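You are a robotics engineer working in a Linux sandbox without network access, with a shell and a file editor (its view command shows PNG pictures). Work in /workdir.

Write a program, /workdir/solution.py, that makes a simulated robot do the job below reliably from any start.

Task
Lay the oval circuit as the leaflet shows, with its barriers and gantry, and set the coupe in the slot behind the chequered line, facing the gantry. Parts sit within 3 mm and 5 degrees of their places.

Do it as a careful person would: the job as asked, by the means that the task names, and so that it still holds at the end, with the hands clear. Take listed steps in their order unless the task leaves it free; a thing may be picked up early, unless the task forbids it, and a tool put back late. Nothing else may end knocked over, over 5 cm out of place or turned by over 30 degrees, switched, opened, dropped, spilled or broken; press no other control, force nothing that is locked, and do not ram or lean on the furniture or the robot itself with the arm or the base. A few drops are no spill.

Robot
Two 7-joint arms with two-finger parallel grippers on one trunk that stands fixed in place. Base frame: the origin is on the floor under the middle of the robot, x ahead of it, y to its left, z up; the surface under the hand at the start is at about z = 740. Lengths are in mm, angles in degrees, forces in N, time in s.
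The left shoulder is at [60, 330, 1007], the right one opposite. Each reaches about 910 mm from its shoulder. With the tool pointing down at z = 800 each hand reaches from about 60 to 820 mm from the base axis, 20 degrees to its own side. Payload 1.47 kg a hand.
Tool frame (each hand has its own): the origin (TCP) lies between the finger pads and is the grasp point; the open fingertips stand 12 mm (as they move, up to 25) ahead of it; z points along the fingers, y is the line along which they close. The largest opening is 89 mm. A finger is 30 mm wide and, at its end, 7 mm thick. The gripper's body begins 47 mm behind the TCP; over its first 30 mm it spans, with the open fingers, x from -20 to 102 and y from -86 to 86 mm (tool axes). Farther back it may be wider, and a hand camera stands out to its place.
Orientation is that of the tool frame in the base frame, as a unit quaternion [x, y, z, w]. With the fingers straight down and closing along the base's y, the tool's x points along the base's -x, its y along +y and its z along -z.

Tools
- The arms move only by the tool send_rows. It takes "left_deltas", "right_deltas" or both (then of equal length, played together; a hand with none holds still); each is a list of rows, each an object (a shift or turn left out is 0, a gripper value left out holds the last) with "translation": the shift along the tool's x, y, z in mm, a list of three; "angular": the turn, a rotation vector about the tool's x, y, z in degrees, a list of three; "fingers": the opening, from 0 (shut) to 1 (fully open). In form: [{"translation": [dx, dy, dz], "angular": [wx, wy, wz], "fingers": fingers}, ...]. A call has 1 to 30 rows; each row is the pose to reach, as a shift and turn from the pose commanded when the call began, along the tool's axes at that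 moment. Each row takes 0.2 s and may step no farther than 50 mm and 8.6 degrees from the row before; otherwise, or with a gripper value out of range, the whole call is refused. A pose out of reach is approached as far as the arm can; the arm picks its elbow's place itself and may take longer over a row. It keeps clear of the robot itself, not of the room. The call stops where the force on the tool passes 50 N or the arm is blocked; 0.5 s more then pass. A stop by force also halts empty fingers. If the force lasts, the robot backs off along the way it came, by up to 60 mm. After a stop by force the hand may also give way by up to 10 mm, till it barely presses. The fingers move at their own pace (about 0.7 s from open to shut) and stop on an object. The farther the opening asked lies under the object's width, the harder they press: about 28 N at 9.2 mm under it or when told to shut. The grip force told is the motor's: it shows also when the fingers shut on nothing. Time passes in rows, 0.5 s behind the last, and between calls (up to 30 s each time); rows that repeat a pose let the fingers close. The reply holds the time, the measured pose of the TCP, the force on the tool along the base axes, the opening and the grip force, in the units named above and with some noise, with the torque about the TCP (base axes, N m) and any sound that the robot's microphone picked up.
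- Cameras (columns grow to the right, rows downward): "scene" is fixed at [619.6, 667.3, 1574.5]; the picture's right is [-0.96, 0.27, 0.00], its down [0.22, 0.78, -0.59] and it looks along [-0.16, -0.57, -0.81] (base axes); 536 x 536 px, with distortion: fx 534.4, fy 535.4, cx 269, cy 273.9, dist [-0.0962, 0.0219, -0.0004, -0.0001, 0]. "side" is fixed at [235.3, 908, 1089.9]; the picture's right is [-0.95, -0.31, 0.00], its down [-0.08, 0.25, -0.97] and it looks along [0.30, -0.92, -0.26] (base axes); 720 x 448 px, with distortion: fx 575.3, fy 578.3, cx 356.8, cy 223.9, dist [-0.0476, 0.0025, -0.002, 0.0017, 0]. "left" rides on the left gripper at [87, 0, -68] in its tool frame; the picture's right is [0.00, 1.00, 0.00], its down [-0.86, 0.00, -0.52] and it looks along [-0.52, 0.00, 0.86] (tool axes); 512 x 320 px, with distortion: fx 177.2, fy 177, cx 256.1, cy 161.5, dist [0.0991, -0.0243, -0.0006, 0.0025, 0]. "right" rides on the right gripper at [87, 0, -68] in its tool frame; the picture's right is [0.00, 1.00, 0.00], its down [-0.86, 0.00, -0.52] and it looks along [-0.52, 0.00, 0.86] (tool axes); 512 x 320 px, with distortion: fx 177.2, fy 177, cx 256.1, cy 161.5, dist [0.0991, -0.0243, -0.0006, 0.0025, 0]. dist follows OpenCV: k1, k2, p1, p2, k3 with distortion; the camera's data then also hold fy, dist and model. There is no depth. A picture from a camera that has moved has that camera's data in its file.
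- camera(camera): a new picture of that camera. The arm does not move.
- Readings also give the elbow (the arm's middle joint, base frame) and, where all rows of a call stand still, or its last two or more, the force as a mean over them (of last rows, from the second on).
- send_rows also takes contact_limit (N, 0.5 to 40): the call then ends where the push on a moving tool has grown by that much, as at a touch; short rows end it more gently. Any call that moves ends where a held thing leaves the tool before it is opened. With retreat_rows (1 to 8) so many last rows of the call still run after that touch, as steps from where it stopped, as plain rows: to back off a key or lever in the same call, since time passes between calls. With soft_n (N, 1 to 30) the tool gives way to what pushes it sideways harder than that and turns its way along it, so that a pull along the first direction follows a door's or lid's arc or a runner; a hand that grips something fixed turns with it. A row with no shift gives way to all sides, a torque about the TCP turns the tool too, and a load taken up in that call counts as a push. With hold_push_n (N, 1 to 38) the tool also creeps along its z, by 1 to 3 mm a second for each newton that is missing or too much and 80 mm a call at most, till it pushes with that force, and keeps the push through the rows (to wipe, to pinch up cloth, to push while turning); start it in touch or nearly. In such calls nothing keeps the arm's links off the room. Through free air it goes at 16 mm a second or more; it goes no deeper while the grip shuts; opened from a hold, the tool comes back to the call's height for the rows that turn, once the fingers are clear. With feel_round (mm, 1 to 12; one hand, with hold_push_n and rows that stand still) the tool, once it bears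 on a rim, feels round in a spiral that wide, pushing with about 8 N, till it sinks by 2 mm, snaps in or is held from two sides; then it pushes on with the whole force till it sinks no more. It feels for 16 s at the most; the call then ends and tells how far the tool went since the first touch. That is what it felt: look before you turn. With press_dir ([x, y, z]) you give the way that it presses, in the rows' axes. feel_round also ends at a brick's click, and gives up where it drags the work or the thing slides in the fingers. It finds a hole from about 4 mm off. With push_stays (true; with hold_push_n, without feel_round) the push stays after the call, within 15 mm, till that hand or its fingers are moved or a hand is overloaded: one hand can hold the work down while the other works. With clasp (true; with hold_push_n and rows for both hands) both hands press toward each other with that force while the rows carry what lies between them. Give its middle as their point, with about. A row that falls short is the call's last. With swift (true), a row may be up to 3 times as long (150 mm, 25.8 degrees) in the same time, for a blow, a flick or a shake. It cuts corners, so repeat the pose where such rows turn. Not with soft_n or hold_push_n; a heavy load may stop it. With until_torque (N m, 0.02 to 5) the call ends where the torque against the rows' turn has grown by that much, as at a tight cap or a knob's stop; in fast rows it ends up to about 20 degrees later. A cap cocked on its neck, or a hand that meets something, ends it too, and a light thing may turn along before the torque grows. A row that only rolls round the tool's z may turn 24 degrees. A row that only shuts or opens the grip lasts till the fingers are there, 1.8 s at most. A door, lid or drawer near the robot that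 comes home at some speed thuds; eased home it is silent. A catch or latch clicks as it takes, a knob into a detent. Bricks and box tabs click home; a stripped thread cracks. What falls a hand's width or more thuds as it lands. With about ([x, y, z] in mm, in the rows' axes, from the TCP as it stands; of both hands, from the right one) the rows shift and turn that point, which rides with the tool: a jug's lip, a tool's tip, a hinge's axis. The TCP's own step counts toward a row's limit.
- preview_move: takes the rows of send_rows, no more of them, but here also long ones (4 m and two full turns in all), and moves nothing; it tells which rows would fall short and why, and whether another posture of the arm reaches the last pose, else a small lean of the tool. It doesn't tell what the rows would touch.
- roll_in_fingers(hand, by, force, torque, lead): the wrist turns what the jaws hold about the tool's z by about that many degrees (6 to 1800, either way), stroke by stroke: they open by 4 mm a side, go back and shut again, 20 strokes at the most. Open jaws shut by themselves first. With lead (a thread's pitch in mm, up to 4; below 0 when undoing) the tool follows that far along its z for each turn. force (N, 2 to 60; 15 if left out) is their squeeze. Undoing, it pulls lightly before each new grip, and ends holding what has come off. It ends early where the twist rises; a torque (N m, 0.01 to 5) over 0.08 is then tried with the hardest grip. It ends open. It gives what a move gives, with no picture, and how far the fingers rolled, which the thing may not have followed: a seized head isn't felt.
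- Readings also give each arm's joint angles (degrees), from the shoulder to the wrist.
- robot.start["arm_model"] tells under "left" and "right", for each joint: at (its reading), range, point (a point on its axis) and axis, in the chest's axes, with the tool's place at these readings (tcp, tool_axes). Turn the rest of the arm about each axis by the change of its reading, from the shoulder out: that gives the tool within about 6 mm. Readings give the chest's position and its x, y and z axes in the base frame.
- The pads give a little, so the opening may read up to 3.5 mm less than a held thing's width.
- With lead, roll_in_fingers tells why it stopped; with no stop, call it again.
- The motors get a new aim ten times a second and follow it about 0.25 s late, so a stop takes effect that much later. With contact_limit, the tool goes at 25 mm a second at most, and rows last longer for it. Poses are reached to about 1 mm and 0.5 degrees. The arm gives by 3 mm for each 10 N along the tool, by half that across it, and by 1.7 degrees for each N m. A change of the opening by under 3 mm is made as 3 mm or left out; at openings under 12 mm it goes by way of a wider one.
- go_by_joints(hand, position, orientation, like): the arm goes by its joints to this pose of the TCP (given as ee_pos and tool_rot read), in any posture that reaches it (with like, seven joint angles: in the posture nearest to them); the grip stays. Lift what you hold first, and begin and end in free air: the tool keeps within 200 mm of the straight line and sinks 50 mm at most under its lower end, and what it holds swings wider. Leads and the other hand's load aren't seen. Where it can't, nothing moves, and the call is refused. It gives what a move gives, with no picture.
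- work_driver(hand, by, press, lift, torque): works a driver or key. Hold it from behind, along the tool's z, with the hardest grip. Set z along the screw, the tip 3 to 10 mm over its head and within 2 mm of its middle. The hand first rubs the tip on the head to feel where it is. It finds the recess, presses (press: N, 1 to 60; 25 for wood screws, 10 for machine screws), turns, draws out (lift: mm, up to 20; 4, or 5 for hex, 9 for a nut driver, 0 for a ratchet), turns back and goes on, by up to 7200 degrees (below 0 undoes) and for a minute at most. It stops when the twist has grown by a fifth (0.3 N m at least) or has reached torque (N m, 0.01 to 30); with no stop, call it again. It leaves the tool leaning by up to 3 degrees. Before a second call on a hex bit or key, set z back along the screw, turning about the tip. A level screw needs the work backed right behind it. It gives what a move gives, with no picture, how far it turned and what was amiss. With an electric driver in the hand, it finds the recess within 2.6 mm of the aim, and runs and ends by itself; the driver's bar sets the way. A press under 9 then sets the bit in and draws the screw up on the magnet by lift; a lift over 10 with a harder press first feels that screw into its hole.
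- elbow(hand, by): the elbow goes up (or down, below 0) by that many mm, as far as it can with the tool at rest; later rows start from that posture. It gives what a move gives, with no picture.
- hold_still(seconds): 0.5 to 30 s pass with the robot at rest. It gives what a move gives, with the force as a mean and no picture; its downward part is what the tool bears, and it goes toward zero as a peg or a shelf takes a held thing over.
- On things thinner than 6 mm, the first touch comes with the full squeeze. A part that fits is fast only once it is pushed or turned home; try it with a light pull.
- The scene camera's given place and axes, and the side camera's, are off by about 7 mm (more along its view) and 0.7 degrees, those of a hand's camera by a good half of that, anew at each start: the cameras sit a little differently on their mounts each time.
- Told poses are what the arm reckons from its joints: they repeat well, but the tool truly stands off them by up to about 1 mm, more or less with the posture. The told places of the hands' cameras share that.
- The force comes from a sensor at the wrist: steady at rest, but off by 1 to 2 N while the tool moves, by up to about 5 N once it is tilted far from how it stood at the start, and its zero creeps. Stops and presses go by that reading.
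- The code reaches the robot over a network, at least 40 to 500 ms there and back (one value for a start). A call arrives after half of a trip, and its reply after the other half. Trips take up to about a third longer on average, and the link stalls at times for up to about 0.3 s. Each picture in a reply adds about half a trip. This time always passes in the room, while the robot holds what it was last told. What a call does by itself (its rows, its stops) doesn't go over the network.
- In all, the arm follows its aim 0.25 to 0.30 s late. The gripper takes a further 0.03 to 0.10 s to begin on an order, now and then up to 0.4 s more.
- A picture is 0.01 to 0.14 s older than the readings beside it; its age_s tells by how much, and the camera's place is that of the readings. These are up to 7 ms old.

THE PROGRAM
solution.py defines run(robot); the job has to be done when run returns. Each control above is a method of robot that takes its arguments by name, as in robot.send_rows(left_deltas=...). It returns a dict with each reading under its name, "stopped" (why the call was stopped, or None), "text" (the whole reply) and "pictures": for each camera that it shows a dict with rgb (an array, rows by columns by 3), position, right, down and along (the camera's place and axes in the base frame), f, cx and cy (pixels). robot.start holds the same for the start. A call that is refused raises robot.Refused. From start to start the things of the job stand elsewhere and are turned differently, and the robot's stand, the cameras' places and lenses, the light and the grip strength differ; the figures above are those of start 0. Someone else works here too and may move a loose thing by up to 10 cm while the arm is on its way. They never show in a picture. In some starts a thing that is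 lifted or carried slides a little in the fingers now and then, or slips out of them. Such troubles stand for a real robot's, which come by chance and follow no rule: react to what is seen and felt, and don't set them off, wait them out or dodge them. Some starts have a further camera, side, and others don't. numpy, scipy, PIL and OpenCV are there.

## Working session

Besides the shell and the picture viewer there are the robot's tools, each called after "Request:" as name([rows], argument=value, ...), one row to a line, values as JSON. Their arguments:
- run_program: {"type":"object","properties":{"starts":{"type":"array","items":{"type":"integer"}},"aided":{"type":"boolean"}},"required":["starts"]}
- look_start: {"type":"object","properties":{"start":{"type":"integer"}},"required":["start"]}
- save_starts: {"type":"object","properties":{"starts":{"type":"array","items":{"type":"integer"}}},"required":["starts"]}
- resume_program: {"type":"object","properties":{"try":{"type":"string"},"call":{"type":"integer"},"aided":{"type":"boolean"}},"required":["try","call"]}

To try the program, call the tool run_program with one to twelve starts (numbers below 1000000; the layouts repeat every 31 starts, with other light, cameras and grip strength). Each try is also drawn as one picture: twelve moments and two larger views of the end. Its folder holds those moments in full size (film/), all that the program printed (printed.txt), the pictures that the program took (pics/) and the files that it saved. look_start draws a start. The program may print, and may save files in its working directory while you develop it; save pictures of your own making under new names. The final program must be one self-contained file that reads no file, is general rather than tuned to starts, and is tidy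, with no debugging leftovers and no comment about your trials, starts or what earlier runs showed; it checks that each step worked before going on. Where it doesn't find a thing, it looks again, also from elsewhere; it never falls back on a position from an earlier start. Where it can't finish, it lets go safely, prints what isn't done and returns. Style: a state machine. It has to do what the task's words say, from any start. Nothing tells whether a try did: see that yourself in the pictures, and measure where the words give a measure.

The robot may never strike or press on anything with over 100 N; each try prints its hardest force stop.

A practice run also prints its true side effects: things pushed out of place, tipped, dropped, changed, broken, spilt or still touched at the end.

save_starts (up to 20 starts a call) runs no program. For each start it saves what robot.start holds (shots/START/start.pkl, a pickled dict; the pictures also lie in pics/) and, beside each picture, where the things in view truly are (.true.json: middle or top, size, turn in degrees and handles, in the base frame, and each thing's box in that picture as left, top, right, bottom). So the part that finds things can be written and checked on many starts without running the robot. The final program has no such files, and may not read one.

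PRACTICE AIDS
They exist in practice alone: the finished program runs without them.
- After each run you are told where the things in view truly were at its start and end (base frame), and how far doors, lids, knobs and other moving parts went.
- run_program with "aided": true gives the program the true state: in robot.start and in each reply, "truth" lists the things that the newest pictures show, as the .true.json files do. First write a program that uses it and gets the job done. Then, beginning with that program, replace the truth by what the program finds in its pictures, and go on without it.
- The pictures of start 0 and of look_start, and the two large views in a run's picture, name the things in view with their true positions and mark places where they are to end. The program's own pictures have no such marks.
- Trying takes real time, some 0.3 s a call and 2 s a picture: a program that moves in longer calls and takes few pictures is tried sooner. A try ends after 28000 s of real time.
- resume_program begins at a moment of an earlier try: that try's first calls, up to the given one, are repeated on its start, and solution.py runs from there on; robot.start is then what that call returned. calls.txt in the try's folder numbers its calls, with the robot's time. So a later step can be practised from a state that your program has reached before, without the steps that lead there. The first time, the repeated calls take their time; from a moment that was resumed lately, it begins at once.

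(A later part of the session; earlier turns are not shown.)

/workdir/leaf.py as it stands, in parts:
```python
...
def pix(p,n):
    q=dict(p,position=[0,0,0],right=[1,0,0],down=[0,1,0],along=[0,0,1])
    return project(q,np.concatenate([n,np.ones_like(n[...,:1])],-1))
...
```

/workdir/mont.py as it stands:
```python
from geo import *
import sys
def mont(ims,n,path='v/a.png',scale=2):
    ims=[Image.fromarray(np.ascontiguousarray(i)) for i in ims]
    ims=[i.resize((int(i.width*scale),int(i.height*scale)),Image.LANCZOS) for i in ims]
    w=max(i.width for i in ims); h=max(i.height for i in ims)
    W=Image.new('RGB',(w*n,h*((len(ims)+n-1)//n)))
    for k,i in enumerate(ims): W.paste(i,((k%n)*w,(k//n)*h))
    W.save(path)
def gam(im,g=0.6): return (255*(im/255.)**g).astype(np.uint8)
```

View /workdir/v/a.png

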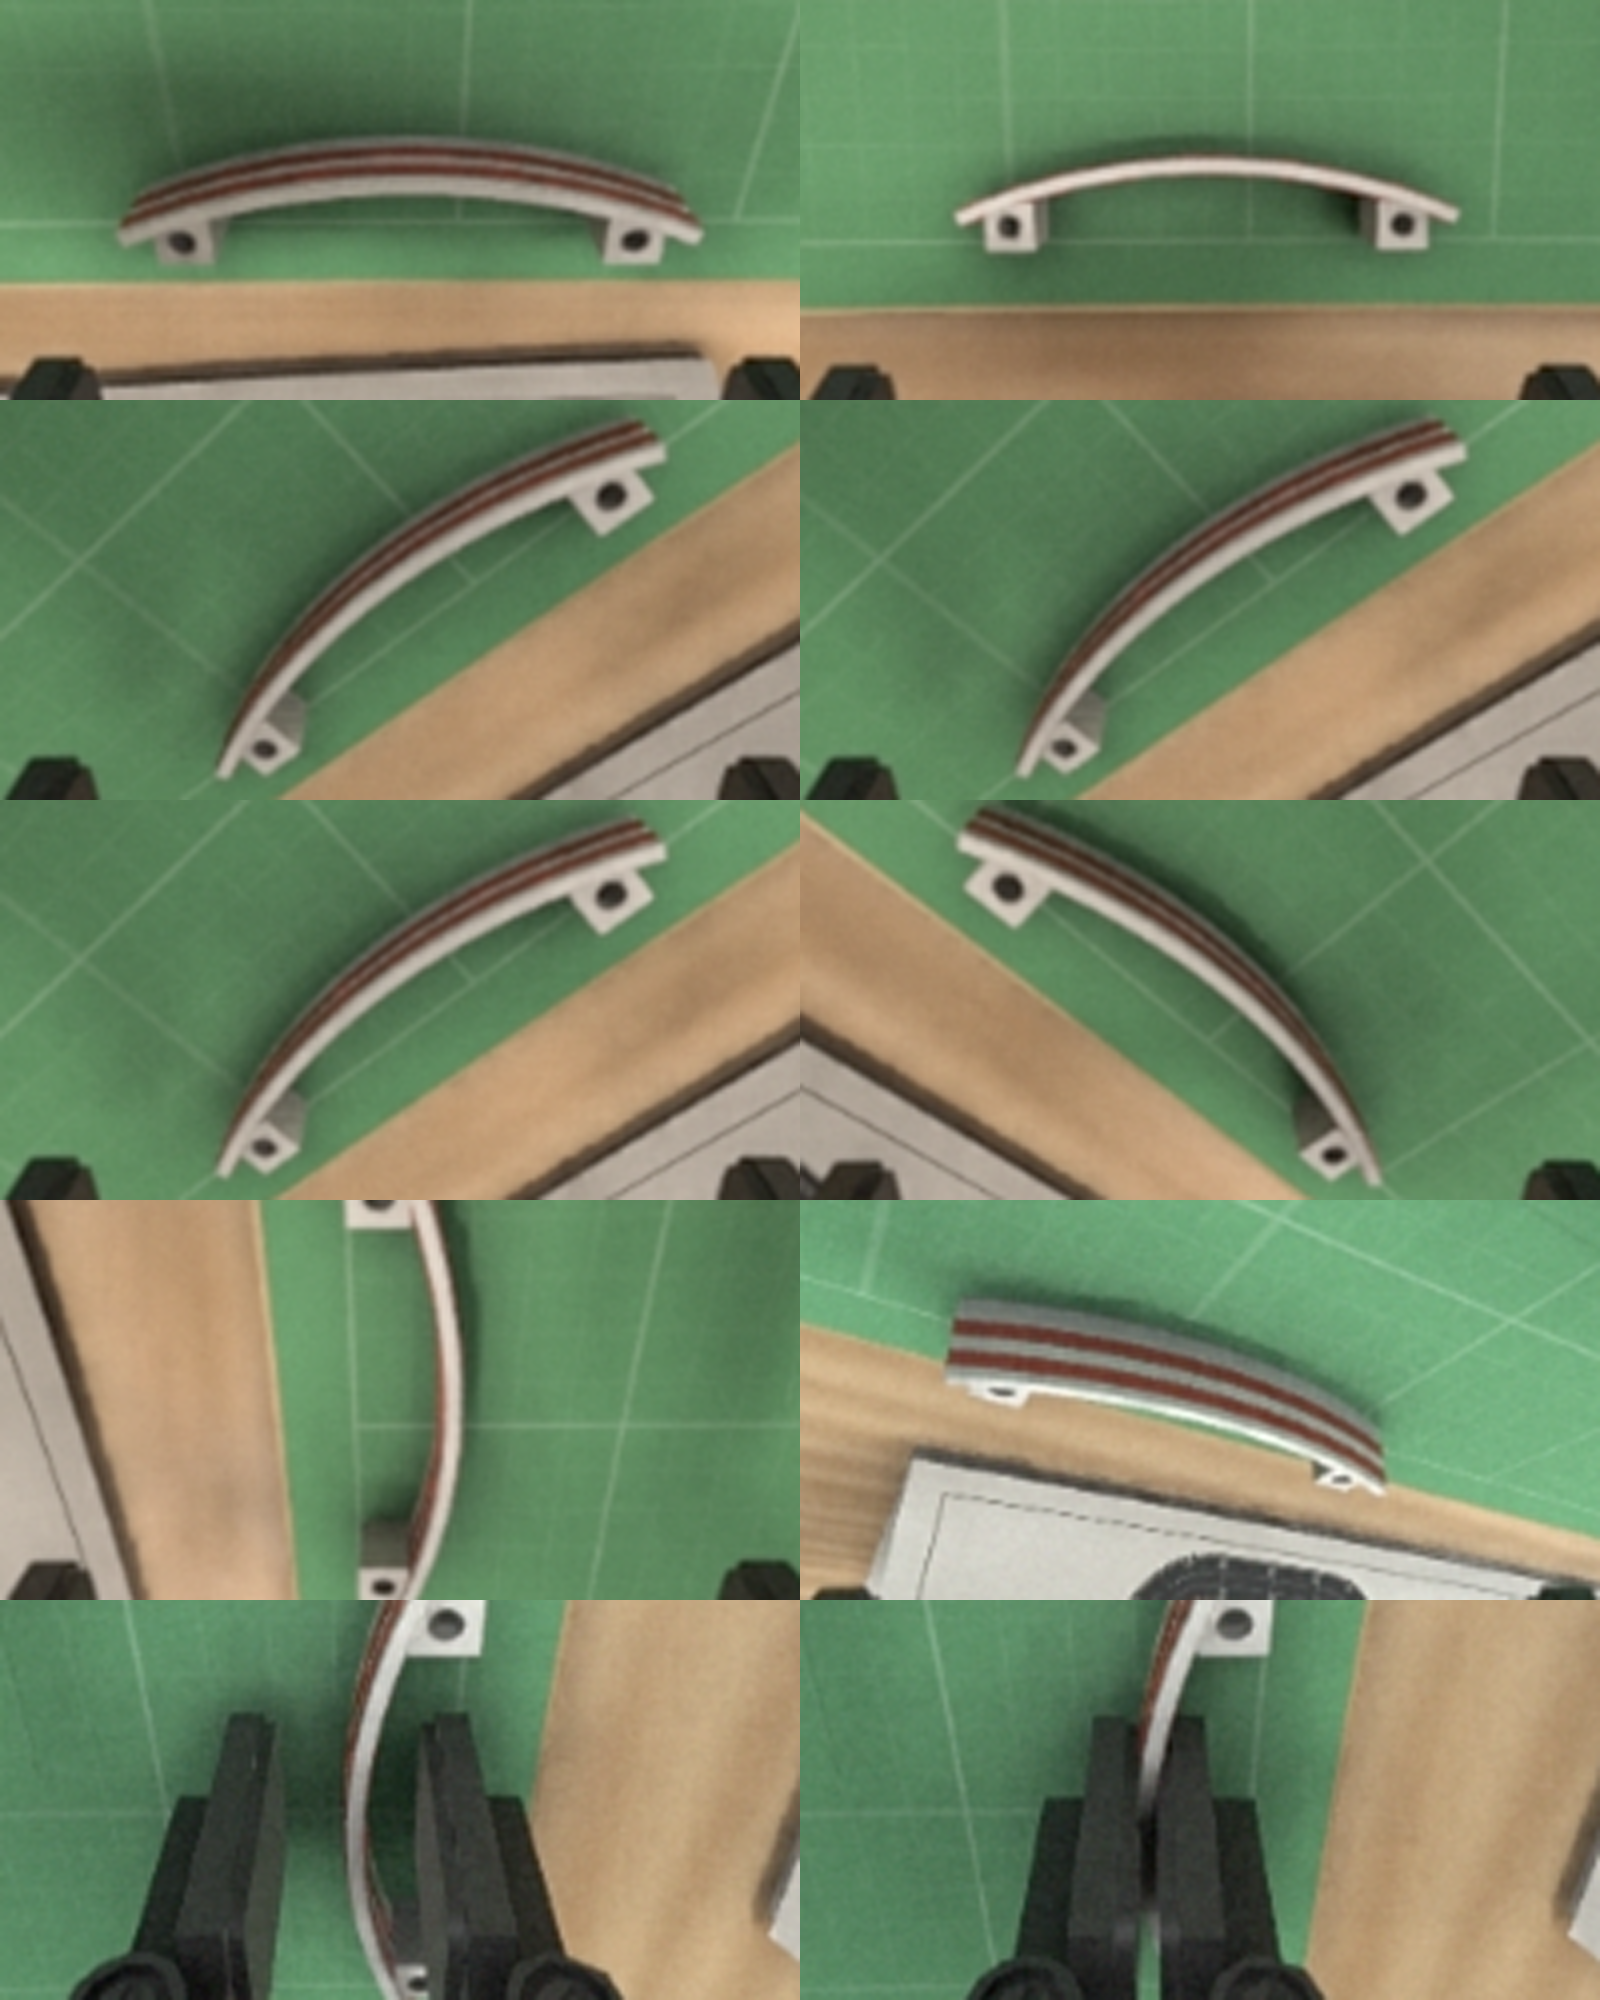

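View /workdir/v/b.png

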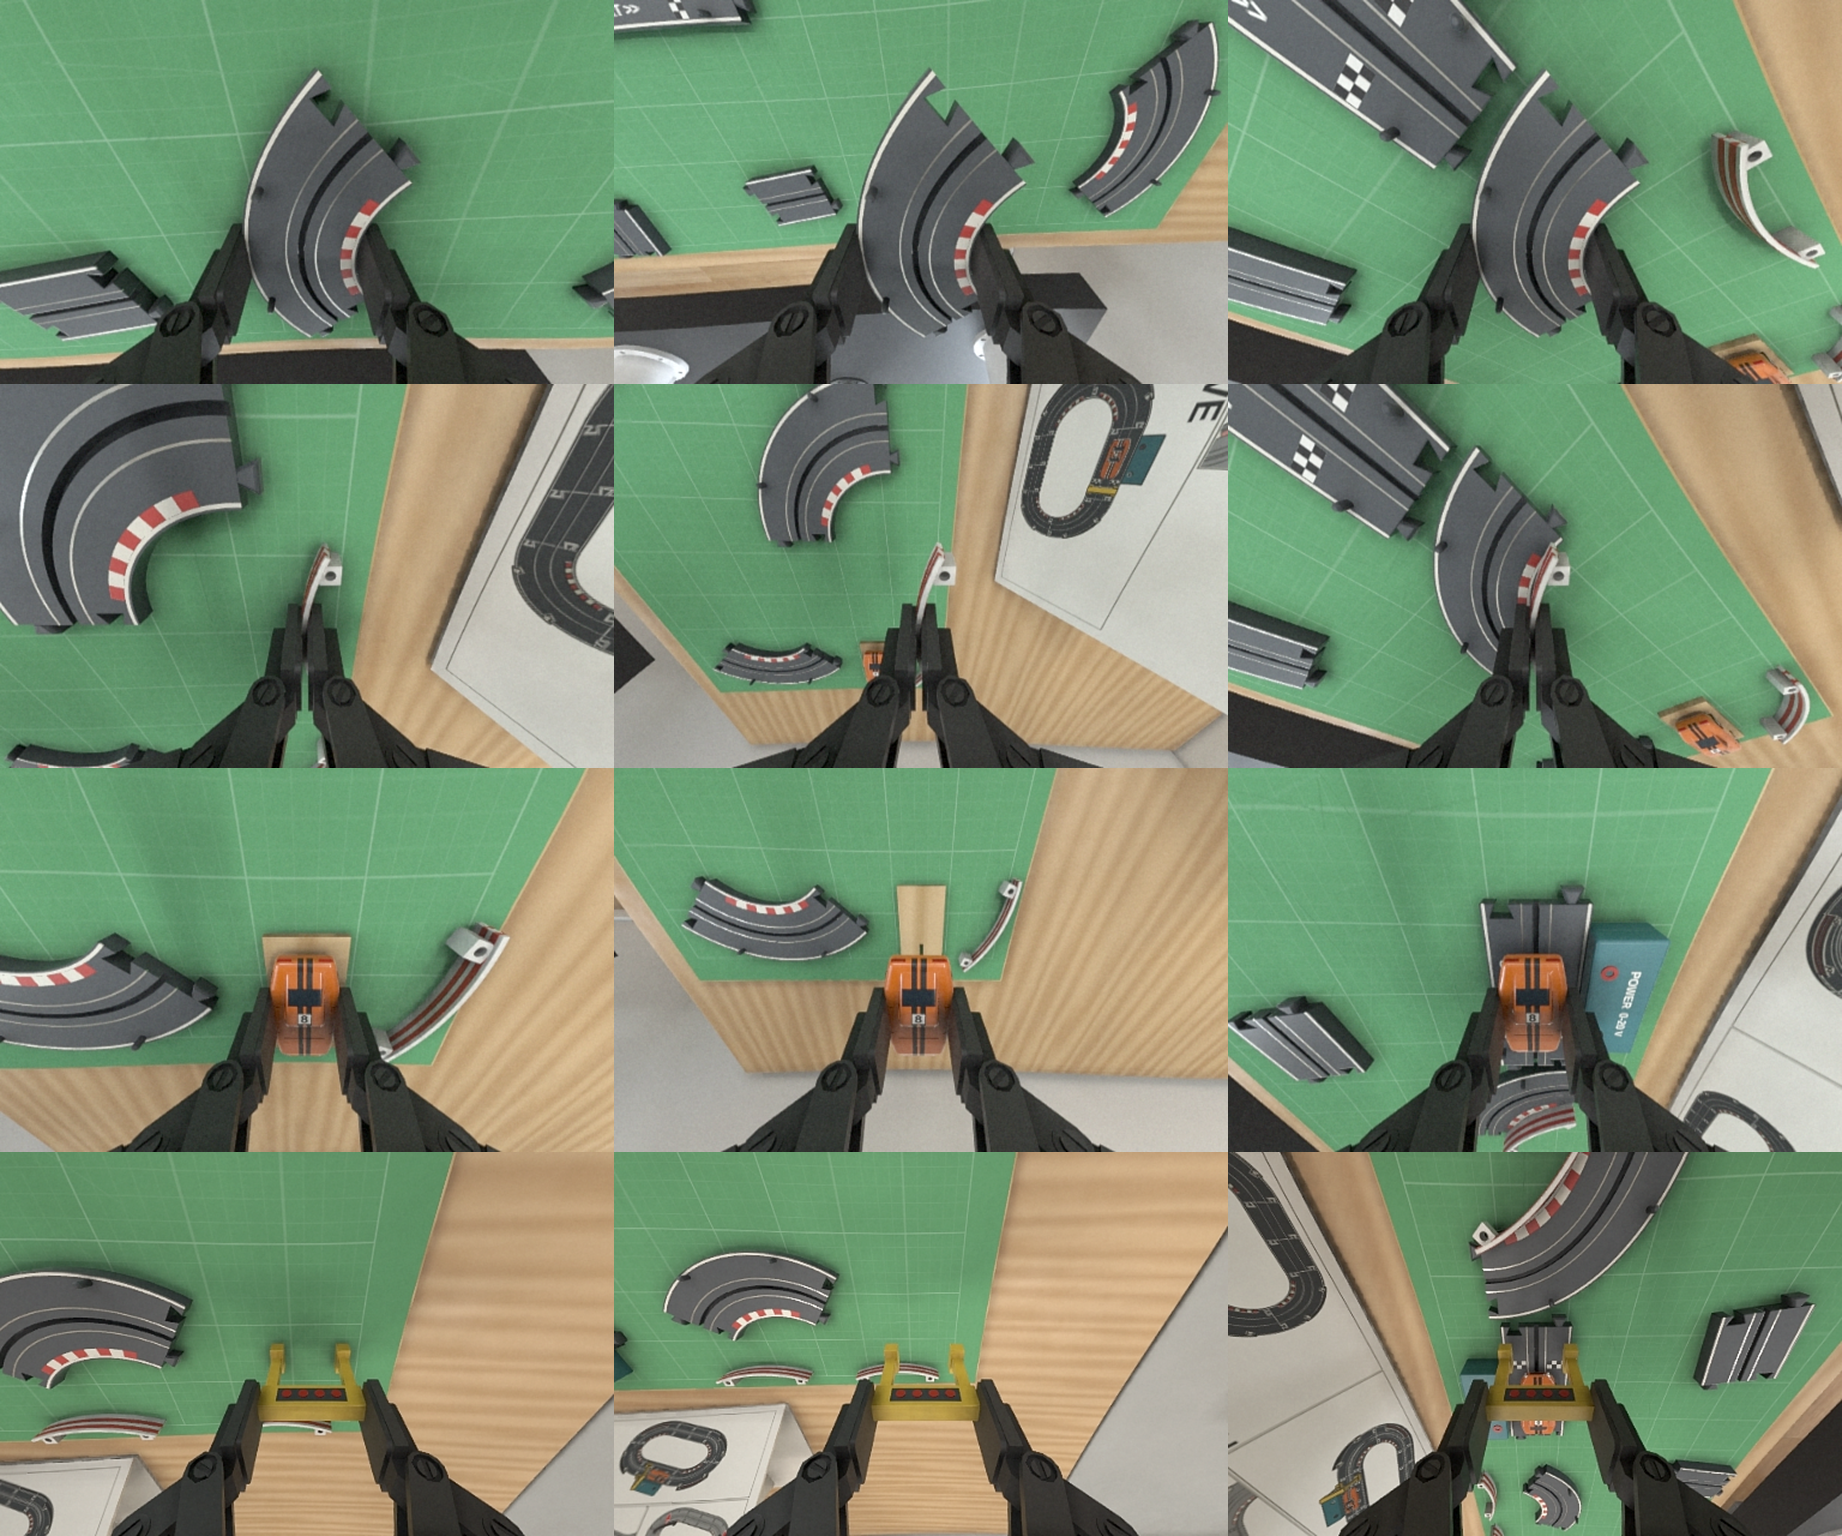

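```bash
mkdir -p /workdir/src; cd /workdir; cat > src/a_geometry.py <<'E'
import itertools
from collections import namedtuple

import cv2
import numpy as np
from scipy.ndimage import gaussian_filter1d, map_coordinates
from scipy.optimize import least_squares
from scipy.spatial import ConvexHull, cKDTree
from scipy.spatial.transform import Rotation


# ---------------------------------------------------------------- poses (4 x 4, mm and degrees)

def rigid(rotation, shift):
    pose = np.eye(4)
    pose[:3, :3], pose[:3, 3] = rotation, shift
    return pose


def frame(x=0.0, y=0.0, z=0.0, yaw=0.0, pitch=0.0, roll=0.0):
    return rigid(Rotation.from_euler("ZYX", [yaw, pitch, roll], degrees=True).as_matrix(), [x, y, z])


def inverse(pose):
    return rigid(pose[:3, :3].T, -pose[:3, :3].T @ pose[:3, 3])


def apply(pose, points):
    return np.asarray(points) @ pose[:3, :3].T + pose[:3, 3]


def nudge(step):
    """The pose made of a shift and a rotation vector."""
    return rigid(Rotation.from_rotvec(step[3:], degrees=True).as_matrix(), step[:3])


def step_between(first, second):
    """The shift and rotation vector from one pose to another, in the first one's axes."""
    change = inverse(first) @ second
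    return np.r_[change[:3, 3], Rotation.from_matrix(change[:3, :3]).as_rotvec(degrees=True)]


def gap_between(first, second):
    """Distance and angle between two poses."""
    step = step_between(first, second)
    return np.linalg.norm(step[:3]), np.linalg.norm(step[3:])


def yaw_of(pose):
    return np.degrees(np.arctan2(pose[1, 0], pose[0, 0]))


def tilt_of(pose):
    return np.degrees(np.arccos(np.clip(pose[2, 2], -1, 1)))


def wrap(angle):
    return (angle + 180) % 360 - 180


def raised(pose, by):
    return rigid(pose[:3, :3], pose[:3, 3] + [0, 0, by])


def levelled(pose, z):
    return frame(pose[0, 3], pose[1, 3], z, yaw_of(pose))

E
cat > src/b_models.py <<'E'

# ---------------------------------------------------------------- the set's parts
# Each part's frame lies in the middle of its underside; the fingers close along its y.

Solid = namedtuple("Solid", "points faces normals offsets caps")

DARK, SLOT, WHITE, RAIL, RED, YELLOW, ORANGE, BLACK, TEAL = range(9)
PALETTE = np.float32([[78, 80, 86], [25, 27, 29], [215, 212, 205], [170, 165, 155], [165, 60, 55],
                      [175, 145, 40], [185, 92, 40], [40, 38, 36], [55, 105, 118]])
MAT_COLOUR = np.float32([88, 150, 100])

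TRACK_HEIGHT = 10.0
HALF_WIDTH = 28.0
CURVE_RADIUS = 85.0
SHORT_LENGTH = 65.0
BARRIER_RADIUS = 113.2
BARRIER_HOLE = (37.1, 11.25)
GANTRY_PEGS = (46.0, 23.5)
COUPE_PLACE = -12.8


def prism(outline, bottom, top):
    """An upright solid on a counter-clockwise outline."""
    outline = np.array(outline, float)
    count = len(outline)
    points = np.vstack([np.c_[outline, np.full(count, z)] for z in (bottom, top)])
    edges = np.roll(outline, -1, 0) - outline
    normals = np.c_[edges[:, 1], -edges[:, 0], np.zeros(count)] / np.hypot(*edges.T)[:, None]
    normals = np.vstack([normals, [0, 0, -1], [0, 0, 1]])
    faces = [[i, (i + 1) % count, (i + 1) % count + count, i + count] for i in range(count)]
    faces += [list(range(count)), list(range(count, 2 * count))]
    offsets = np.array([normal @ points[face[0]] for normal, face in zip(normals, faces)])
    return Solid(points, faces, normals, offsets, 2)


def hull(points):
    shape = ConvexHull(np.array(points, float))
    return Solid(shape.points, list(shape.simplices), shape.equations[:, :3], -shape.equations[:, 3], 0)


def box(x, y, z):
    (x0, x1), (y0, y1) = sorted(x), sorted(y)
    return prism([(x0, y0), (x1, y0), (x1, y1), (x0, y1)], *sorted(z))


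def arc(radius, first, last, count, centre):
    """Points on a circle round (0, centre); the angles count from the lowest point."""
    angles = np.radians(np.linspace(first, last, count))
    return list(zip(radius * np.sin(angles), centre - radius * np.cos(angles)))


def disc(x, y, radius):
    return [(x + radius * np.cos(a), y + radius * np.sin(a)) for a in np.arange(10) * np.pi / 5]


def peg(x, y):
    return prism(disc(x, y, 2.0), TRACK_HEIGHT, TRACK_HEIGHT + 7.6)


def track_solids(ends, right_edge=(), left_edge=()):
    """A piece of track; each end's frame points outward and has a dovetail tab and a socket."""
    end = [(0, -HALF_WIDTH), (0, 13.5), (-7.4, 11.3), (-7.4, 23.7), (0, 21.5), (0, HALF_WIDTH)]
    tab = [(0, -21, 0), (0, -14, 0), (7, -23, 0), (7, -12, 0), (0, -21, 7), (0, -14, 7), (7, -23, 7), (7, -12, 7),
           (0, -19.5, 9.8), (0, -15.5, 9.8), (5, -20.5, 9.8), (5, -14.5, 9.8)]
    front, back = (list(apply(pose, np.c_[end, np.zeros(len(end))])[:, :2]) for pose in ends)
    outline = front + list(left_edge) + back + list(right_edge)
    return [prism(outline, 0, TRACK_HEIGHT)] + [hull(apply(pose, tab)) for pose in ends]


def paint_track(across, z, normal):
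    paint = np.full(len(z), DARK, np.uint8)
    top = (normal[:, 2] > 0.99) & (abs(z - TRACK_HEIGHT) < 0.1)
    across = abs(across)
    paint[top & (across < 1.5)] = SLOT
    paint[top & (abs(across - 7.4) < 0.4)] = RAIL
    paint[top & (abs(across - 26.4) < 0.9)] = WHITE
    paint[abs(normal[:, 2]) < 0.1] = BLACK
    return paint, top


def paint_short(x, y, z, normal):
    return paint_track(y, z, normal)[0]


def paint_curve(x, y, z, normal):
    radius = np.hypot(x, CURVE_RADIUS - y)
    paint, top = paint_track(radius - CURVE_RADIUS, z, normal)
    block = np.rint(np.degrees(np.arctan2(x, CURVE_RADIUS - y)) / 6.7)
    kerb = top & (radius > 59.5) & (radius < 65) & (abs(block) < 5)
    paint[kerb] = np.where(block[kerb] % 2, WHITE, RED)
    return paint


def paint_terminal(x, y, z, normal):
    paint, top = paint_track(y, z, normal)
    chequer = top & (abs(x - 28.8) < 4) & (abs(abs(y) - 16.8) < 8)
    light = (((abs(y) - 8.8) // 4 + (y > 0) + (x > 28.8)) % 2) == 0
    paint[chequer] = np.where(light[chequer], WHITE, SLOT)
    paint[(y > HALF_WIDTH - 0.2) & (abs(x + 10) < 40.2)] = TEAL
    return paint


def paint_barrier(x, y, z, normal):
    paint = np.full(len(z), WHITE, np.uint8)
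    wall = (abs(np.hypot(x, BARRIER_RADIUS - y) - BARRIER_RADIUS) < 1.4) & (abs(normal[:, 1]) > 0.8)
    paint[wall & (abs(abs(z - 9.3) - 3.2) < 1.7)] = RED
    paint[(abs(normal[:, 2]) > 0.9) & (np.hypot(abs(x) - BARRIER_HOLE[0], y - BARRIER_HOLE[1]) < 2.2)] = BLACK
    return paint


def paint_gantry(x, y, z, normal):
    paint = np.full(len(z), YELLOW, np.uint8)
    panel = (abs(normal[:, 0]) > 0.9) & (abs(y) < 18.7) & (abs(z - 48.2) < 5)
    paint[panel] = BLACK
    paint[panel & (np.hypot(abs(abs(y) - 9) - 4.5, z - 48.2) < 3)] = RED
    paint[(normal[:, 2] < -0.9) & (np.hypot(x, abs(y) - GANTRY_PEGS[1]) < 2.3)] = BLACK
    return paint


def paint_coupe(x, y, z, normal):
    paint = np.full(len(z), ORANGE, np.uint8)
    y, upper = abs(y), normal[:, 2] > 0.5
    paint[upper & (abs(y - 1.95) < 1.25) & (x < 34.1)] = BLACK
    paint[upper & (y < 7.8) & ((abs(x + 19.05) < 3.75) | (abs(x - 0.5) < 3))] = BLACK
    paint[upper & (y < 3.3) & (abs(x + 8) < 3.4)] = WHITE
    paint[upper & (y < 1.4) & (abs(x + 8) < 2.1)] = DARK
    paint[(y > 8) & (y < 10.2) & (abs(x + 11) < 10) & (abs(z - 15.3) < 1.5) & ~upper] = BLACK
    wheel = np.minimum(np.hypot(x + 20.3, z - 5.7) / 5.7, np.hypot(x - 18.7, z - 5.2) / 5.2)
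    paint[(y > 11) & (wheel < 1.03)] = BLACK
    paint[(y > 14) & (wheel < 0.6)] = DARK
    paint[normal[:, 2] < -0.95] = BLACK
    return paint


def mirrored(points):
    return [(x, side * y, z) for x, y, z in points for side in (1, -1)]


def coupe_solids():
    sections = [(-35, 11.5, 4, 10.8), (-31, 13.5, 3.3, 12.6), (-21, 16, 3, 13.3), (13, 16, 3, 13.4),
                (25, 15, 3, 11.6), (31, 12.5, 3.3, 9.8), (35, 7.5, 4, 7.6)]
    body = [point for x, half, low, high in sections
            for point in ((x, half - 1, low), (x, half, low + 1.5), (x, half, high - 2.5), (x, half - 2.8, high))]
    cabin = [(-31, 9, 12.6), (-22.8, 8.2, 16), (-15.3, 8.2, 18.4), (-9, 8.2, 19.3), (-2.5, 8.2, 19.2),
             (3.5, 9.5, 13.3), (-15, 10.3, 13), (-2, 10.3, 13)]
    wheels = [hull([(x, side * y, z) for x, z in disc(axle, radius, radius) for y in (11.5, 16.3)])
              for axle, radius in ((-20.3, 5.7), (18.7, 5.2)) for side in (1, -1)]
    return [hull(mirrored(body)), hull(mirrored(cabin))] + wheels


def barrier_solids():
    wall = (arc(BARRIER_RADIUS + 1.2, -24, 24, 17, BARRIER_RADIUS) + arc(BARRIER_RADIUS - 1.2, 24, -24, 17, BARRIER_RADIUS))
    x, y = BARRIER_HOLE
    return [prism(wall, 0, 16)] + [box((side * x - 4.5, side * x + 4.5), (y - 4.5, y + 4.5), (0, 14)) for side in (1, -1)]


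def gantry_solids():
    solids = [box((-6, 6), (-28.5, 28.5), (40.5, 56))]
    for y in (GANTRY_PEGS[1], -GANTRY_PEGS[1]):
        solids += [box((-4, 4), (y - 3.75, y + 3.75), (10, 40.5)), box((-10, 10), (y - 4.75, y + 4.75), (0, 10))]
    return solids


class Model:
    """A part's shape and paint."""

    def __init__(self, name, solids, paint, ends=()):
        self.name, self.solids, self.paint, self.ends = name, solids, paint, ends
        self.corners = np.vstack([solid.points for solid in solids])
        self.normals = np.vstack([solid.normals for solid in solids]).astype(np.float32)


def straight_ends(length):
    return frame(length / 2), frame(-length / 2, yaw=180)


CURVE_ENDS = tuple(frame(0, CURVE_RADIUS, yaw=45 * side) @ frame(0, -CURVE_RADIUS, yaw=90 - 90 * side) for side in (1, -1))
CURVE = Model("curve", track_solids(CURVE_ENDS, arc(CURVE_RADIUS + HALF_WIDTH, -45, 45, 25, CURVE_RADIUS)[1:-1],
                                    arc(CURVE_RADIUS - HALF_WIDTH, 45, -45, 19, CURVE_RADIUS)[1:-1])
              + [peg(*point) for point in arc(108.5, -20, 20, 2, CURVE_RADIUS)], paint_curve, CURVE_ENDS)
SHORT = Model("short straight", track_solids(straight_ends(SHORT_LENGTH)), paint_short, straight_ends(SHORT_LENGTH))
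TERMINAL = Model("terminal track", track_solids(straight_ends(2 * SHORT_LENGTH)) + [box((-50, 30), (HALF_WIDTH, 62), (0, 24))]
                 + [peg(GANTRY_PEGS[0], side * GANTRY_PEGS[1]) for side in (1, -1)], paint_terminal, straight_ends(2 * SHORT_LENGTH))
BARRIER = Model("barrier", barrier_solids(), paint_barrier)
GANTRY = Model("gantry", gantry_solids(), paint_gantry)
COUPE = Model("coupe", coupe_solids(), paint_coupe)

E
cat > src/c_vision.py <<'E'

# ---------------------------------------------------------------- pictures

def blur(image, sigma):
    return cv2.GaussianBlur(image, (0, 0), sigma, borderType=cv2.BORDER_REPLICATE).reshape(image.shape)


def project(lens, points):
    """Pixels of points given in the camera's axes; lens is (fx, fy, cx, cy)."""
    return points[..., :2] / np.maximum(points[..., 2:], 1e-3) * lens[:2] + lens[2:]


def fill(image, pixels, value):
    cv2.fillPoly(image, [np.rint(np.clip(pixels, -3e4, 3e4) * 16).astype(np.int32)], value, shift=4)


class View:
    """A picture freed of distortion, and the pose of its camera."""

    def __init__(self, picture):
        self.lens = np.array([picture["f"], picture.get("fy", picture["f"]), picture["cx"], picture["cy"]], float)
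        fx, fy, cx, cy = self.lens
        matrix = np.array([[fx, 0, cx], [0, fy, cy], [0, 0, 1]])
        height, width = picture["rgb"].shape[:2]
        u, v = cv2.initUndistortRectifyMap(matrix, np.array(picture.get("dist", [0] * 5), float), None, matrix,
                                           (width, height), cv2.CV_32F)
        self.image = cv2.remap(np.float32(picture["rgb"]), u, v, cv2.INTER_CUBIC, borderMode=cv2.BORDER_REPLICATE)
        self.usable = (u > 1) & (u < width - 2) & (v > 1) & (v < height - 2)
        axes = Rotation.from_matrix(np.array([picture["right"], picture["down"], picture["along"]]).T)
        self.told = rigid(axes.as_matrix(), picture["position"])
        self.pose = self.told

    def pixels(self, points):
        return project(self.lens, apply(inverse(self.pose), points))


def render(model, pose, lens, shape):
    """Rows, columns, points (in the part's axes) and normals of the pixels that show a part."""
    nearness, faces, first = np.zeros(shape, np.float32), np.zeros(shape, np.int32), 0
    for solid in model.solids:
        points = apply(pose, solid.points)
        pixels = project(lens, points)
        low = np.maximum(np.floor(pixels.min(0)), 0).astype(int)
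        high = np.minimum(np.ceil(pixels.max(0)) + 1, shape[::-1]).astype(int)
        if (high > low).all():
            normals = solid.normals @ pose[:3, :3].T
            offsets = solid.offsets + normals @ pose[:3, 3]
            sides = len(offsets) - solid.caps
            reach = np.linalg.norm(points, axis=1)
            order = sorted(np.flatnonzero(offsets < -0.5), key=lambda i: (i >= sides, -reach[solid.faces[i]].mean()))
            index = np.zeros((high - low)[::-1], np.int32)
            for i in order:
                fill(index, pixels[solid.faces[i]] - low, int(i) + 1)
            rows, cols = np.nonzero(index)
            index = index[rows, cols] - 1
            rows, cols = rows + low[1], cols + low[0]
            plane = (normals / np.minimum(offsets, -0.5)[:, None])[index]
            near = plane[:, 0] * (cols - lens[2]) / lens[0] + plane[:, 1] * (rows - lens[3]) / lens[1] + plane[:, 2]
            near = np.clip(near, 1 / points[:, 2].max(), 1 / points[:, 2].min())
            front = near > nearness[rows, cols]
            nearness[rows[front], cols[front]] = near[front]
            faces[rows[front], cols[front]] = index[front] + first
        first += len(solid.offsets)
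    rows, cols = np.nonzero(nearness)
    rays = np.c_[(cols - lens[2]) / lens[0], (rows - lens[3]) / lens[1], np.ones(len(rows))]
    return rows, cols, apply(inverse(pose), rays / nearness[rows, cols][:, None]), model.normals[faces[rows, cols]]


Comparison = namedtuple("Comparison", "hessian gradient match seen")


def compare(model, pose, view, softness, hidden=None, show=None):
    """Draws a part into a view; tells how well that matches and which move of the part would match better."""
    pose = inverse(view.pose) @ pose
    corners = apply(pose, model.corners)
    if corners[:, 2].min() < 15:
        return None
    pixels, margin = project(view.lens, corners), 6 + 3 * softness
    low = np.maximum(pixels.min(0) - margin, 0).astype(int)
    high = np.minimum(pixels.max(0) + margin + 1, view.usable.shape[::-1]).astype(int)
    if (high - low < 12).any():
        return None
    window = slice(low[1], high[1]), slice(low[0], high[0])
    image, usable = view.image[window], view.usable[window]
    if hidden is not None:
        usable = usable & ~hidden[window]
    height, width = usable.shape
    fine = 2 if softness else 3 if height * width > 12000 else 5
    lens = np.r_[view.lens[:2] * fine, (view.lens[2:] - low + 0.5) * fine - 0.5]
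    rows, cols, points, normals = render(model, pose, lens, (height * fine, width * fine))
    cells = rows // fine * width + cols // fine

    def layer(weights):
        return np.bincount(cells, weights, height * width).reshape(height, width).astype(np.float32) / fine ** 2

    cover = layer(None)
    seen = float(cover[usable].sum())
    if seen < 25:
        return None
    paint = model.paint(*points.T, normals)
    paints = np.unique(paint)
    brightness = PALETTE.mean(1)[paint] / 100
    layers = np.dstack([layer(paint == p) for p in paints] + [layer(brightness * n) for n in normals.T]
                       + [layer(brightness * abs(normals @ pose[:3, :3].T @ view.pose[2, :3]))])
    sharpness = np.hypot(0.6, softness)
    layers, alpha = blur(layers, sharpness), blur(cover, sharpness)[..., None]

    outside = np.float32(usable & (blur(cover, 1 + 0.7 * softness) < 0.04))[..., None]
    spread = 2 + softness
    ground = ((blur(image * outside, spread) + 0.01 * blur(image * outside, 3 * spread) + 1e-5 * MAT_COLOUR)
              / (blur(outside, spread) + 0.01 * blur(outside, 3 * spread) + 1e-5))
    mask = np.float32(usable)[..., None]
    if softness:
        image = blur(image * mask, softness) / (blur(mask, softness) + 1e-6)
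    used = usable & (blur(cover, 1.2 + softness) > 0.03)
    mask = np.float32(used)[..., None]
    norm = blur(mask, 3 + 2 * softness)[used] + 1e-6

    def detail(stack):
        return stack[used] - 0.9 * blur(stack * mask, 3 + 2 * softness)[used] / norm

    usual = np.vstack([PALETTE[paints], np.zeros((4, 3))])
    design, wanted = detail(layers), detail(image - (1 - alpha) * ground)
    weights = np.ones(len(design))
    stiffness = (0.3 + 3 * softness) * np.eye(len(usual))
    for _ in range(3):
        weighted = design.T * weights
        colours = np.linalg.solve(weighted @ design + stiffness, weighted @ wanted + stiffness @ usual)
        error = wanted - design @ colours
        size = np.linalg.norm(error, axis=1)
        noise = max(np.median(size), 4.0)
        weights = 1 / (1 + (size / (3.5 * noise)) ** 2)

    drawn = layers @ np.float32(colours)
    slope = [np.gradient(drawn, axis=axis) - ground * np.gradient(alpha, axis=axis) for axis in (1, 0)]
    place = blur(np.dstack([layer(c) for c in points.T] + [cover]), sharpness + 0.6)
    place = place[..., :3] / (place[..., 3:] + 1e-9)
    x, y, z = np.moveaxis(np.float32(apply(pose, place)), 2, 0)[..., None]
    along = [slope[0] * view.lens[0] / z, slope[1] * view.lens[1] / z]
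    shift = np.float32(np.stack(along + [-(along[0] * x + along[1] * y) / z], -1) @ pose[:3, :3])
    turn = np.cross(place[:, :, None], shift) * np.float32(np.pi / 180)
    jacobian = -detail(np.concatenate([shift, turn], -1).reshape(height, width, 18)).reshape(-1, 6)
    weighted = jacobian.T * np.repeat(weights, 3) / (3 * noise) ** 2

    actual = detail(image - ground)
    match = 1 - (error ** 2).sum() / ((actual ** 2).sum() + 1e-6)
    if show is not None:
        show.append((image, drawn + (1 - alpha) * ground, used, error, dict(zip(paints, colours))))
    return Comparison(weighted @ jacobian, weighted @ error.ravel(), match, seen)


Fit = namedtuple("Fit", "pose match seen")
FLAT = np.array([20, 20, 0.01, 0.01, 0.01, 30])
FREE = np.array([20, 20, 6, 10, 10, 30])


def fit(model, pose, views, freedom, stages=(2, 1, 0), start=None):
    """Moves a part from an expected pose till its drawing matches the views.

    freedom tells how far off that pose may be, along and about each of the part's axes.
    """
    expected, prior = pose, np.diag(1 / np.square(freedom))
    pose = pose if start is None else start
    for softness in stages:
        for _ in range(6):
            results = [r for r in (compare(model, pose, view, softness) for view in views) if r]
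            if not results:
                return Fit(pose, 0.0, 0.0)
            step = np.linalg.solve(prior + sum(r.hessian for r in results),
                                   sum(r.gradient for r in results) - prior @ step_between(expected, pose))
            step /= max(1.0, abs(step).max() / 4)
            pose = pose @ nudge(step)
            if abs(step).max() < 0.03 + 0.2 * softness:
                break
    seen = sum(r.seen for r in results)
    return Fit(pose, sum(r.match * r.seen for r in results) / seen, seen)

E
cat > build.sh <<'E'
#!/bin/bash
cd /workdir; cat src/[a-y]_*.py > core.py
E
chmod +x build.sh; ./build.sh
cat > dv.py <<'E'
import pickle,time
from core import *
from mont import mont,gam
np.set_printoptions(precision=2,suppress=True,linewidth=170)
def V(p,b):
    v=View(p); v.pose=frame(-b[0],-b[1],-746)@v.told
    g=v.image.reshape(-1,3); m=(g[:,1]>1.2*g[:,0])&(g[:,1]>1.2*g[:,2])&(g[:,1]>40)
    v.image*=MAT_COLOUR/np.median(g[m],0)
    return v
def six(T): 
    e=Rotation.from_matrix(T[:3,:3]).as_euler('ZYX',degrees=True); return np.r_[T[:3,3],e]
def showfit(model,pose,views,path='v/a.png',px=600,soft=0):
    ims=[]
    for v in views:
        s=[]; r=compare(model,pose,v,soft,show=s)
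        if not r: continue
        im,dr,used,err,col=s[0]; e=np.zeros_like(im); e[used]=err*2; k=px/max(im.shape[1],im.shape[0]*1.3)
        for a in (im,dr,e+128): ims.append(cv2.resize(gam(np.clip(a,0,255),.8) if a is im or a is dr else np.uint8(np.clip(a,0,255)),None,fx=k,fy=k,interpolation=cv2.INTER_CUBIC))
        print('match %.3f'%r.match,{int(a):b.round().tolist() for a,b in col.items()})
    mont(ims,3,path,1)
E
cat > t1.py <<'E'
from dv import *
F={p['k']:V(p,(490,75)) for p in pickle.load(open('cal5.pkl','rb'))}
for name,model,ks,pose in (('curve',CURVE,range(34,41),frame(342-490,482-75,0,-83)@frame(-1.2,-9.5)),('short',SHORT,range(20,27),frame(28,138,0,-159)),('bar',BARRIER,range(27,34),frame(141,190,0,-90)@frame(0,-7.6)),('gantry',GANTRY,range(41,49),frame(75,365,0,0)),('term',TERMINAL,range(9,20),frame(75,0,0,-90))):
    vs=[F[k] for k in ks]; t=time.time(); f=fit(model,pose,vs,FREE); print(name,six(f.pose),f.match,time.time()-t)
    for k in ks:
        g=fit(model,f.pose,[F[k]],FLAT,(0,)); h=fit(model,f.pose,[F[k]],FREE,(0,)); print('  ',k,step_between(f.pose,g.pose)[[0,1,5]],step_between(f.pose,h.pose),round(g.match,3),int(g.seen))
    showfit(model,f.pose,[vs[i] for i in (0,1,-2,-1)],f'v/{name}.png')
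E
python t1.py
```

```text
curve [-157.73  407.39   -0.1   -83.38   -0.09   -0.12] 0.8198823749708443 1.1510605812072754
   34 [-0.01 -0.06  0.06] [ 0.01 -0.12  0.05 -0.28  0.06  0.1 ] 0.875 15793
   35 [-0.02  0.05  0.03] [-0.05  0.08 -0.35  0.73  0.02  0.01] 0.885 11303
   36 [ 0.01  0.02 -0.01] [-0.01  0.03 -0.08 -0.01 -0.04 -0.03] 0.856 14401
   37 [ 0.    0.02 -0.01] [-0.01  0.02 -0.03 -0.02 -0.05 -0.02] 0.856 14534
   38 [ 0.02  0.05 -0.  ] [ 0.01  0.05 -0.02 -0.04 -0.09 -0.02] 0.857 14512
   39 [-0.02  0.01  0.01] [ 0.04  0.07 -0.12  0.11  0.24  0.14] 0.864 16154
   40 [ 0.   -0.44  0.24] [ 0.17 -0.36  1.18 -0.48  0.26  0.16] 0.804 16379
match 0.864 {0: [51.0, 50.0, 40.0], 1: [17.0, 16.0, 7.0], 2: [126.0, 120.0, 97.0], 3: [188.0, 195.0, 183.0], 4: [122.0, 49.0, 36.0], 7: [70.0, 69.0, 59.0]}
match 0.881 {0: [57.0, 53.0, 45.0], 1: [25.0, 22.0, 15.0], 2: [175.0, 160.0, 140.0], 3: [136.0, 125.0, 107.0], 4: [126.0, 59.0, 47.0], 7: [37.0, 41.0, 30.0]}
match 0.864 {0: [43.0, 45.0, 36.0], 1: [0.0, -0.0, -9.0], 2: [120.0, 121.0, 96.0], 3: [165.0, 174.0, 159.0], 4: [115.0, 50.0, 37.0], 7: [71.0, 70.0, 60.0]}
match 0.597 {0: [43.0, 56.0, 43.0], 1: [25.0, 30.0, 21.0], 2: [106.0, 132.0, 97.0], 3: [83.0, 106.0, 80.0], 4: [110.0, 45.0, 27.0], 7: [52.0, 52.0, 38.0]}
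short [  28.33  138.39    0.12 -159.18   -0.08   -0.21] 0.8905339507131051 0.4503452777862549
   20 [-0.03  0.03 -0.02] [-0.26  0.19 -0.62  0.63  0.13 -0.02] 0.868 7527
   21 [ 0.33  0.02 -0.04] [ 0.37 -0.03 -0.69 -0.08 -0.    0.01] 0.91 5469
   22 [-0.02  0.03 -0.01] [-0.2   0.46 -0.79  0.5   0.04  0.03] 0.89 7523
   23 [-0.01  0.03 -0.  ] [-0.03  0.45 -0.67  0.42  0.2   0.1 ] 0.901 7583
   24 [-0.    0.03 -0.01] [-0.    0.42 -0.62  0.39  0.18  0.09] 0.898 7587
   25 [-0.11 -0.03 -0.  ] [-0.23 -0.11 -0.51  0.12 -0.11 -0.  ] 0.893 7410
   26 [-0.04 -0.18  0.07] [-0.01 -0.31 -0.5   0.27  0.    0.08] 0.921 7679
match 0.866 {0: [28.0, 36.0, 28.0], 1: [7.0, 12.0, 4.0], 2: [105.0, 114.0, 98.0], 3: [127.0, 136.0, 119.0], 7: [27.0, 40.0, 28.0]}
match 0.909 {0: [48.0, 61.0, 49.0], 1: [9.0, 16.0, 7.0], 2: [163.0, 186.0, 158.0], 3: [106.0, 121.0, 98.0], 7: [31.0, 44.0, 33.0]}
match 0.887 {0: [50.0, 57.0, 50.0], 1: [4.0, 9.0, 0.0], 2: [150.0, 157.0, 140.0], 3: [182.0, 191.0, 178.0], 7: [40.0, 54.0, 41.0]}
match 0.889 {0: [47.0, 52.0, 47.0], 1: [-2.0, 3.0, -5.0], 2: [151.0, 152.0, 138.0], 3: [177.0, 182.0, 173.0], 7: [44.0, 62.0, 48.0]}
bar [133.43 190.29  -0.31 -89.97  -0.06   0.87] 0.9331687906738627 0.43572998046875
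   27 [-0.07 -0.06 -0.11] [ 0.01 -0.32  0.6   0.18 -0.08 -0.12] 0.916 2254
   28 [-0.09  0.11 -0.03] [-0.16  0.94 -0.22  3.05  0.86  0.07] 0.958 810
   29 [ 0.   -0.06 -0.06] [-0.33 -0.54  1.48  0.42  1.51  0.74] 0.941 1887
   30 [ 0.05 -0.06 -0.06] [-0.35 -0.59  1.56  0.37  1.54  0.73] 0.938 1888
   31 [ 0.02 -0.05 -0.04] [-0.34 -0.62  1.59  0.31  1.63  0.79] 0.938 1882
   32 [-0.06  0.05 -0.06] [ 0.48 -0.52  1.63  0.01 -1.54 -0.86] 0.947 1848
   33 [0.02 0.07 0.01] [ 1.1   0.38  1.8   0.48 -1.45 -0.02] 0.953 1300
match 0.913 {2: [70.0, 85.0, 66.0], 4: [48.0, 33.0, 16.0], 7: [17.0, 24.0, 14.0]}
match 0.944 {2: [85.0, 96.0, 81.0], 4: [122.0, 63.0, 55.0], 7: [33.0, 43.0, 31.0]}
match 0.940 {2: [100.0, 111.0, 91.0], 4: [62.0, 51.0, 32.0], 7: [7.0, 17.0, 2.0]}
match 0.950 {2: [107.0, 86.0, 69.0], 4: [108.0, 73.0, 60.0], 7: [31.0, 36.0, 22.0]}
gantry [ 75.52 365.34  -0.17  -0.13  -0.06  -0.16] 0.813383491915546 0.2428135871887207
   41 [ 0.06 -0.1  -0.14] [ 0.62 -0.03 -1.41  0.09  0.4   0.02] 0.859 2239
   42 [-0.04  0.08  0.12] [ 0.38  0.3  -2.15  0.31 -0.44  0.12] 0.816 1065
   43 [ 0.08 -0.04  0.18] [ 0.25 -0.33 -0.94 -0.27  0.08  0.07] 0.852 1680
   44 [ 0.06 -0.03  0.13] [ 0.17 -0.34 -0.77 -0.3   0.13  0.13] 0.846 1669
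   45 [ 0.02 -0.03  0.18] [ 0.14 -0.33 -0.91 -0.24  0.13  0.11] 0.858 1670
   46 [ 0.    0.2  -0.19] [ 0.51  0.96 -1.57  0.34  0.23  0.09] 0.74 2081
   47 [-0.19  0.17  0.  ] [-0.26  1.58 -2.84  0.14  0.    0.06] 0.801 1444
   48 [-0.   -0.16 -0.42] [ 0.87 -0.07 -0.63  0.12  0.15  0.13] 0.775 1789
match 0.859 {4: [71.0, 45.0, 41.0], 5: [118.0, 127.0, 69.0], 7: [33.0, 38.0, 25.0]}
match 0.816 {5: [86.0, 69.0, 15.0]}
match 0.786 {5: [158.0, 143.0, 53.0]}
match 0.767 {4: [65.0, 47.0, 52.0], 5: [101.0, 128.0, 80.0], 7: [21.0, 31.0, 26.0]}
term [ 75.21   0.14   0.01 -90.02  -0.04  -0.51] 0.6930263944347209 3.4926459789276123
   9 [0.03 0.02 0.01] [ 0.01 -0.21  0.27 -0.43  0.05  0.04] 0.681 19891
   10 [ 0.02 -0.    0.02] [ 0.09 -0.07 -0.41 -0.55  0.14  0.02] 0.696 17172
   11 [ 0.01 -0.02  0.02] [-0.   -0.09  0.12 -0.08  0.15  0.09] 0.71 22382
   12 [ 0.06  0.   -0.01] [ 0.05 -0.03  0.04 -0.15  0.08  0.01] 0.692 23161
   13 [-0.01  0.02  0.  ] [-0.08 -0.04  0.11 -0.22  0.08  0.03] 0.689 23418
   14 [ 0.08  0.04 -0.  ] [ 0.12  0.03 -0.07 -0.16  0.21  0.02] 0.671 18751
   15 [ 0.11 -0.05  0.01] [ 0.06 -0.22  0.21 -0.65  0.42  0.14] 0.739 8632
   16 [ 0.08 -0.01 -0.01] [ 0.08  0.09 -0.08  0.35 -0.01 -0.01] 0.775 21348
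   17 [-0.11 -0.02 -0.01] [-0.17  0.03 -0.13  0.68  0.02 -0.01] 0.681 23931
   18 [ 0.01 -0.02 -0.01] [ 0.02  0.01 -0.09  0.44  0.08 -0.01] 0.614 19017
   19 [-0.27  0.06 -0.02] [-0.47  0.13 -0.29  0.63  0.06 -0.03] 0.715 13447
match 0.681 {0: [58.0, 53.0, 49.0], 1: [18.0, 20.0, 13.0], 2: [162.0, 135.0, 127.0], 3: [181.0, 163.0, 154.0], 7: [45.0, 60.0, 52.0], 8: [82.0, 105.0, 104.0]}
match 0.696 {0: [60.0, 65.0, 57.0], 1: [25.0, 30.0, 22.0], 2: [178.0, 181.0, 163.0], 3: [164.0, 165.0, 149.0], 7: [25.0, 40.0, 29.0], 8: [54.0, 84.0, 76.0]}
match 0.614 {0: [70.0, 70.0, 61.0], 1: [36.0, 40.0, 30.0], 2: [199.0, 189.0, 168.0], 3: [162.0, 153.0, 135.0], 7: [26.0, 41.0, 29.0], 8: [75.0, 104.0, 96.0]}
match 0.715 {0: [41.0, 44.0, 34.0], 1: [29.0, 34.0, 24.0], 2: [110.0, 102.0, 81.0], 3: [165.0, 164.0, 146.0], 7: [44.0, 55.0, 46.0], 8: [89.0, 118.0, 109.0]}
```

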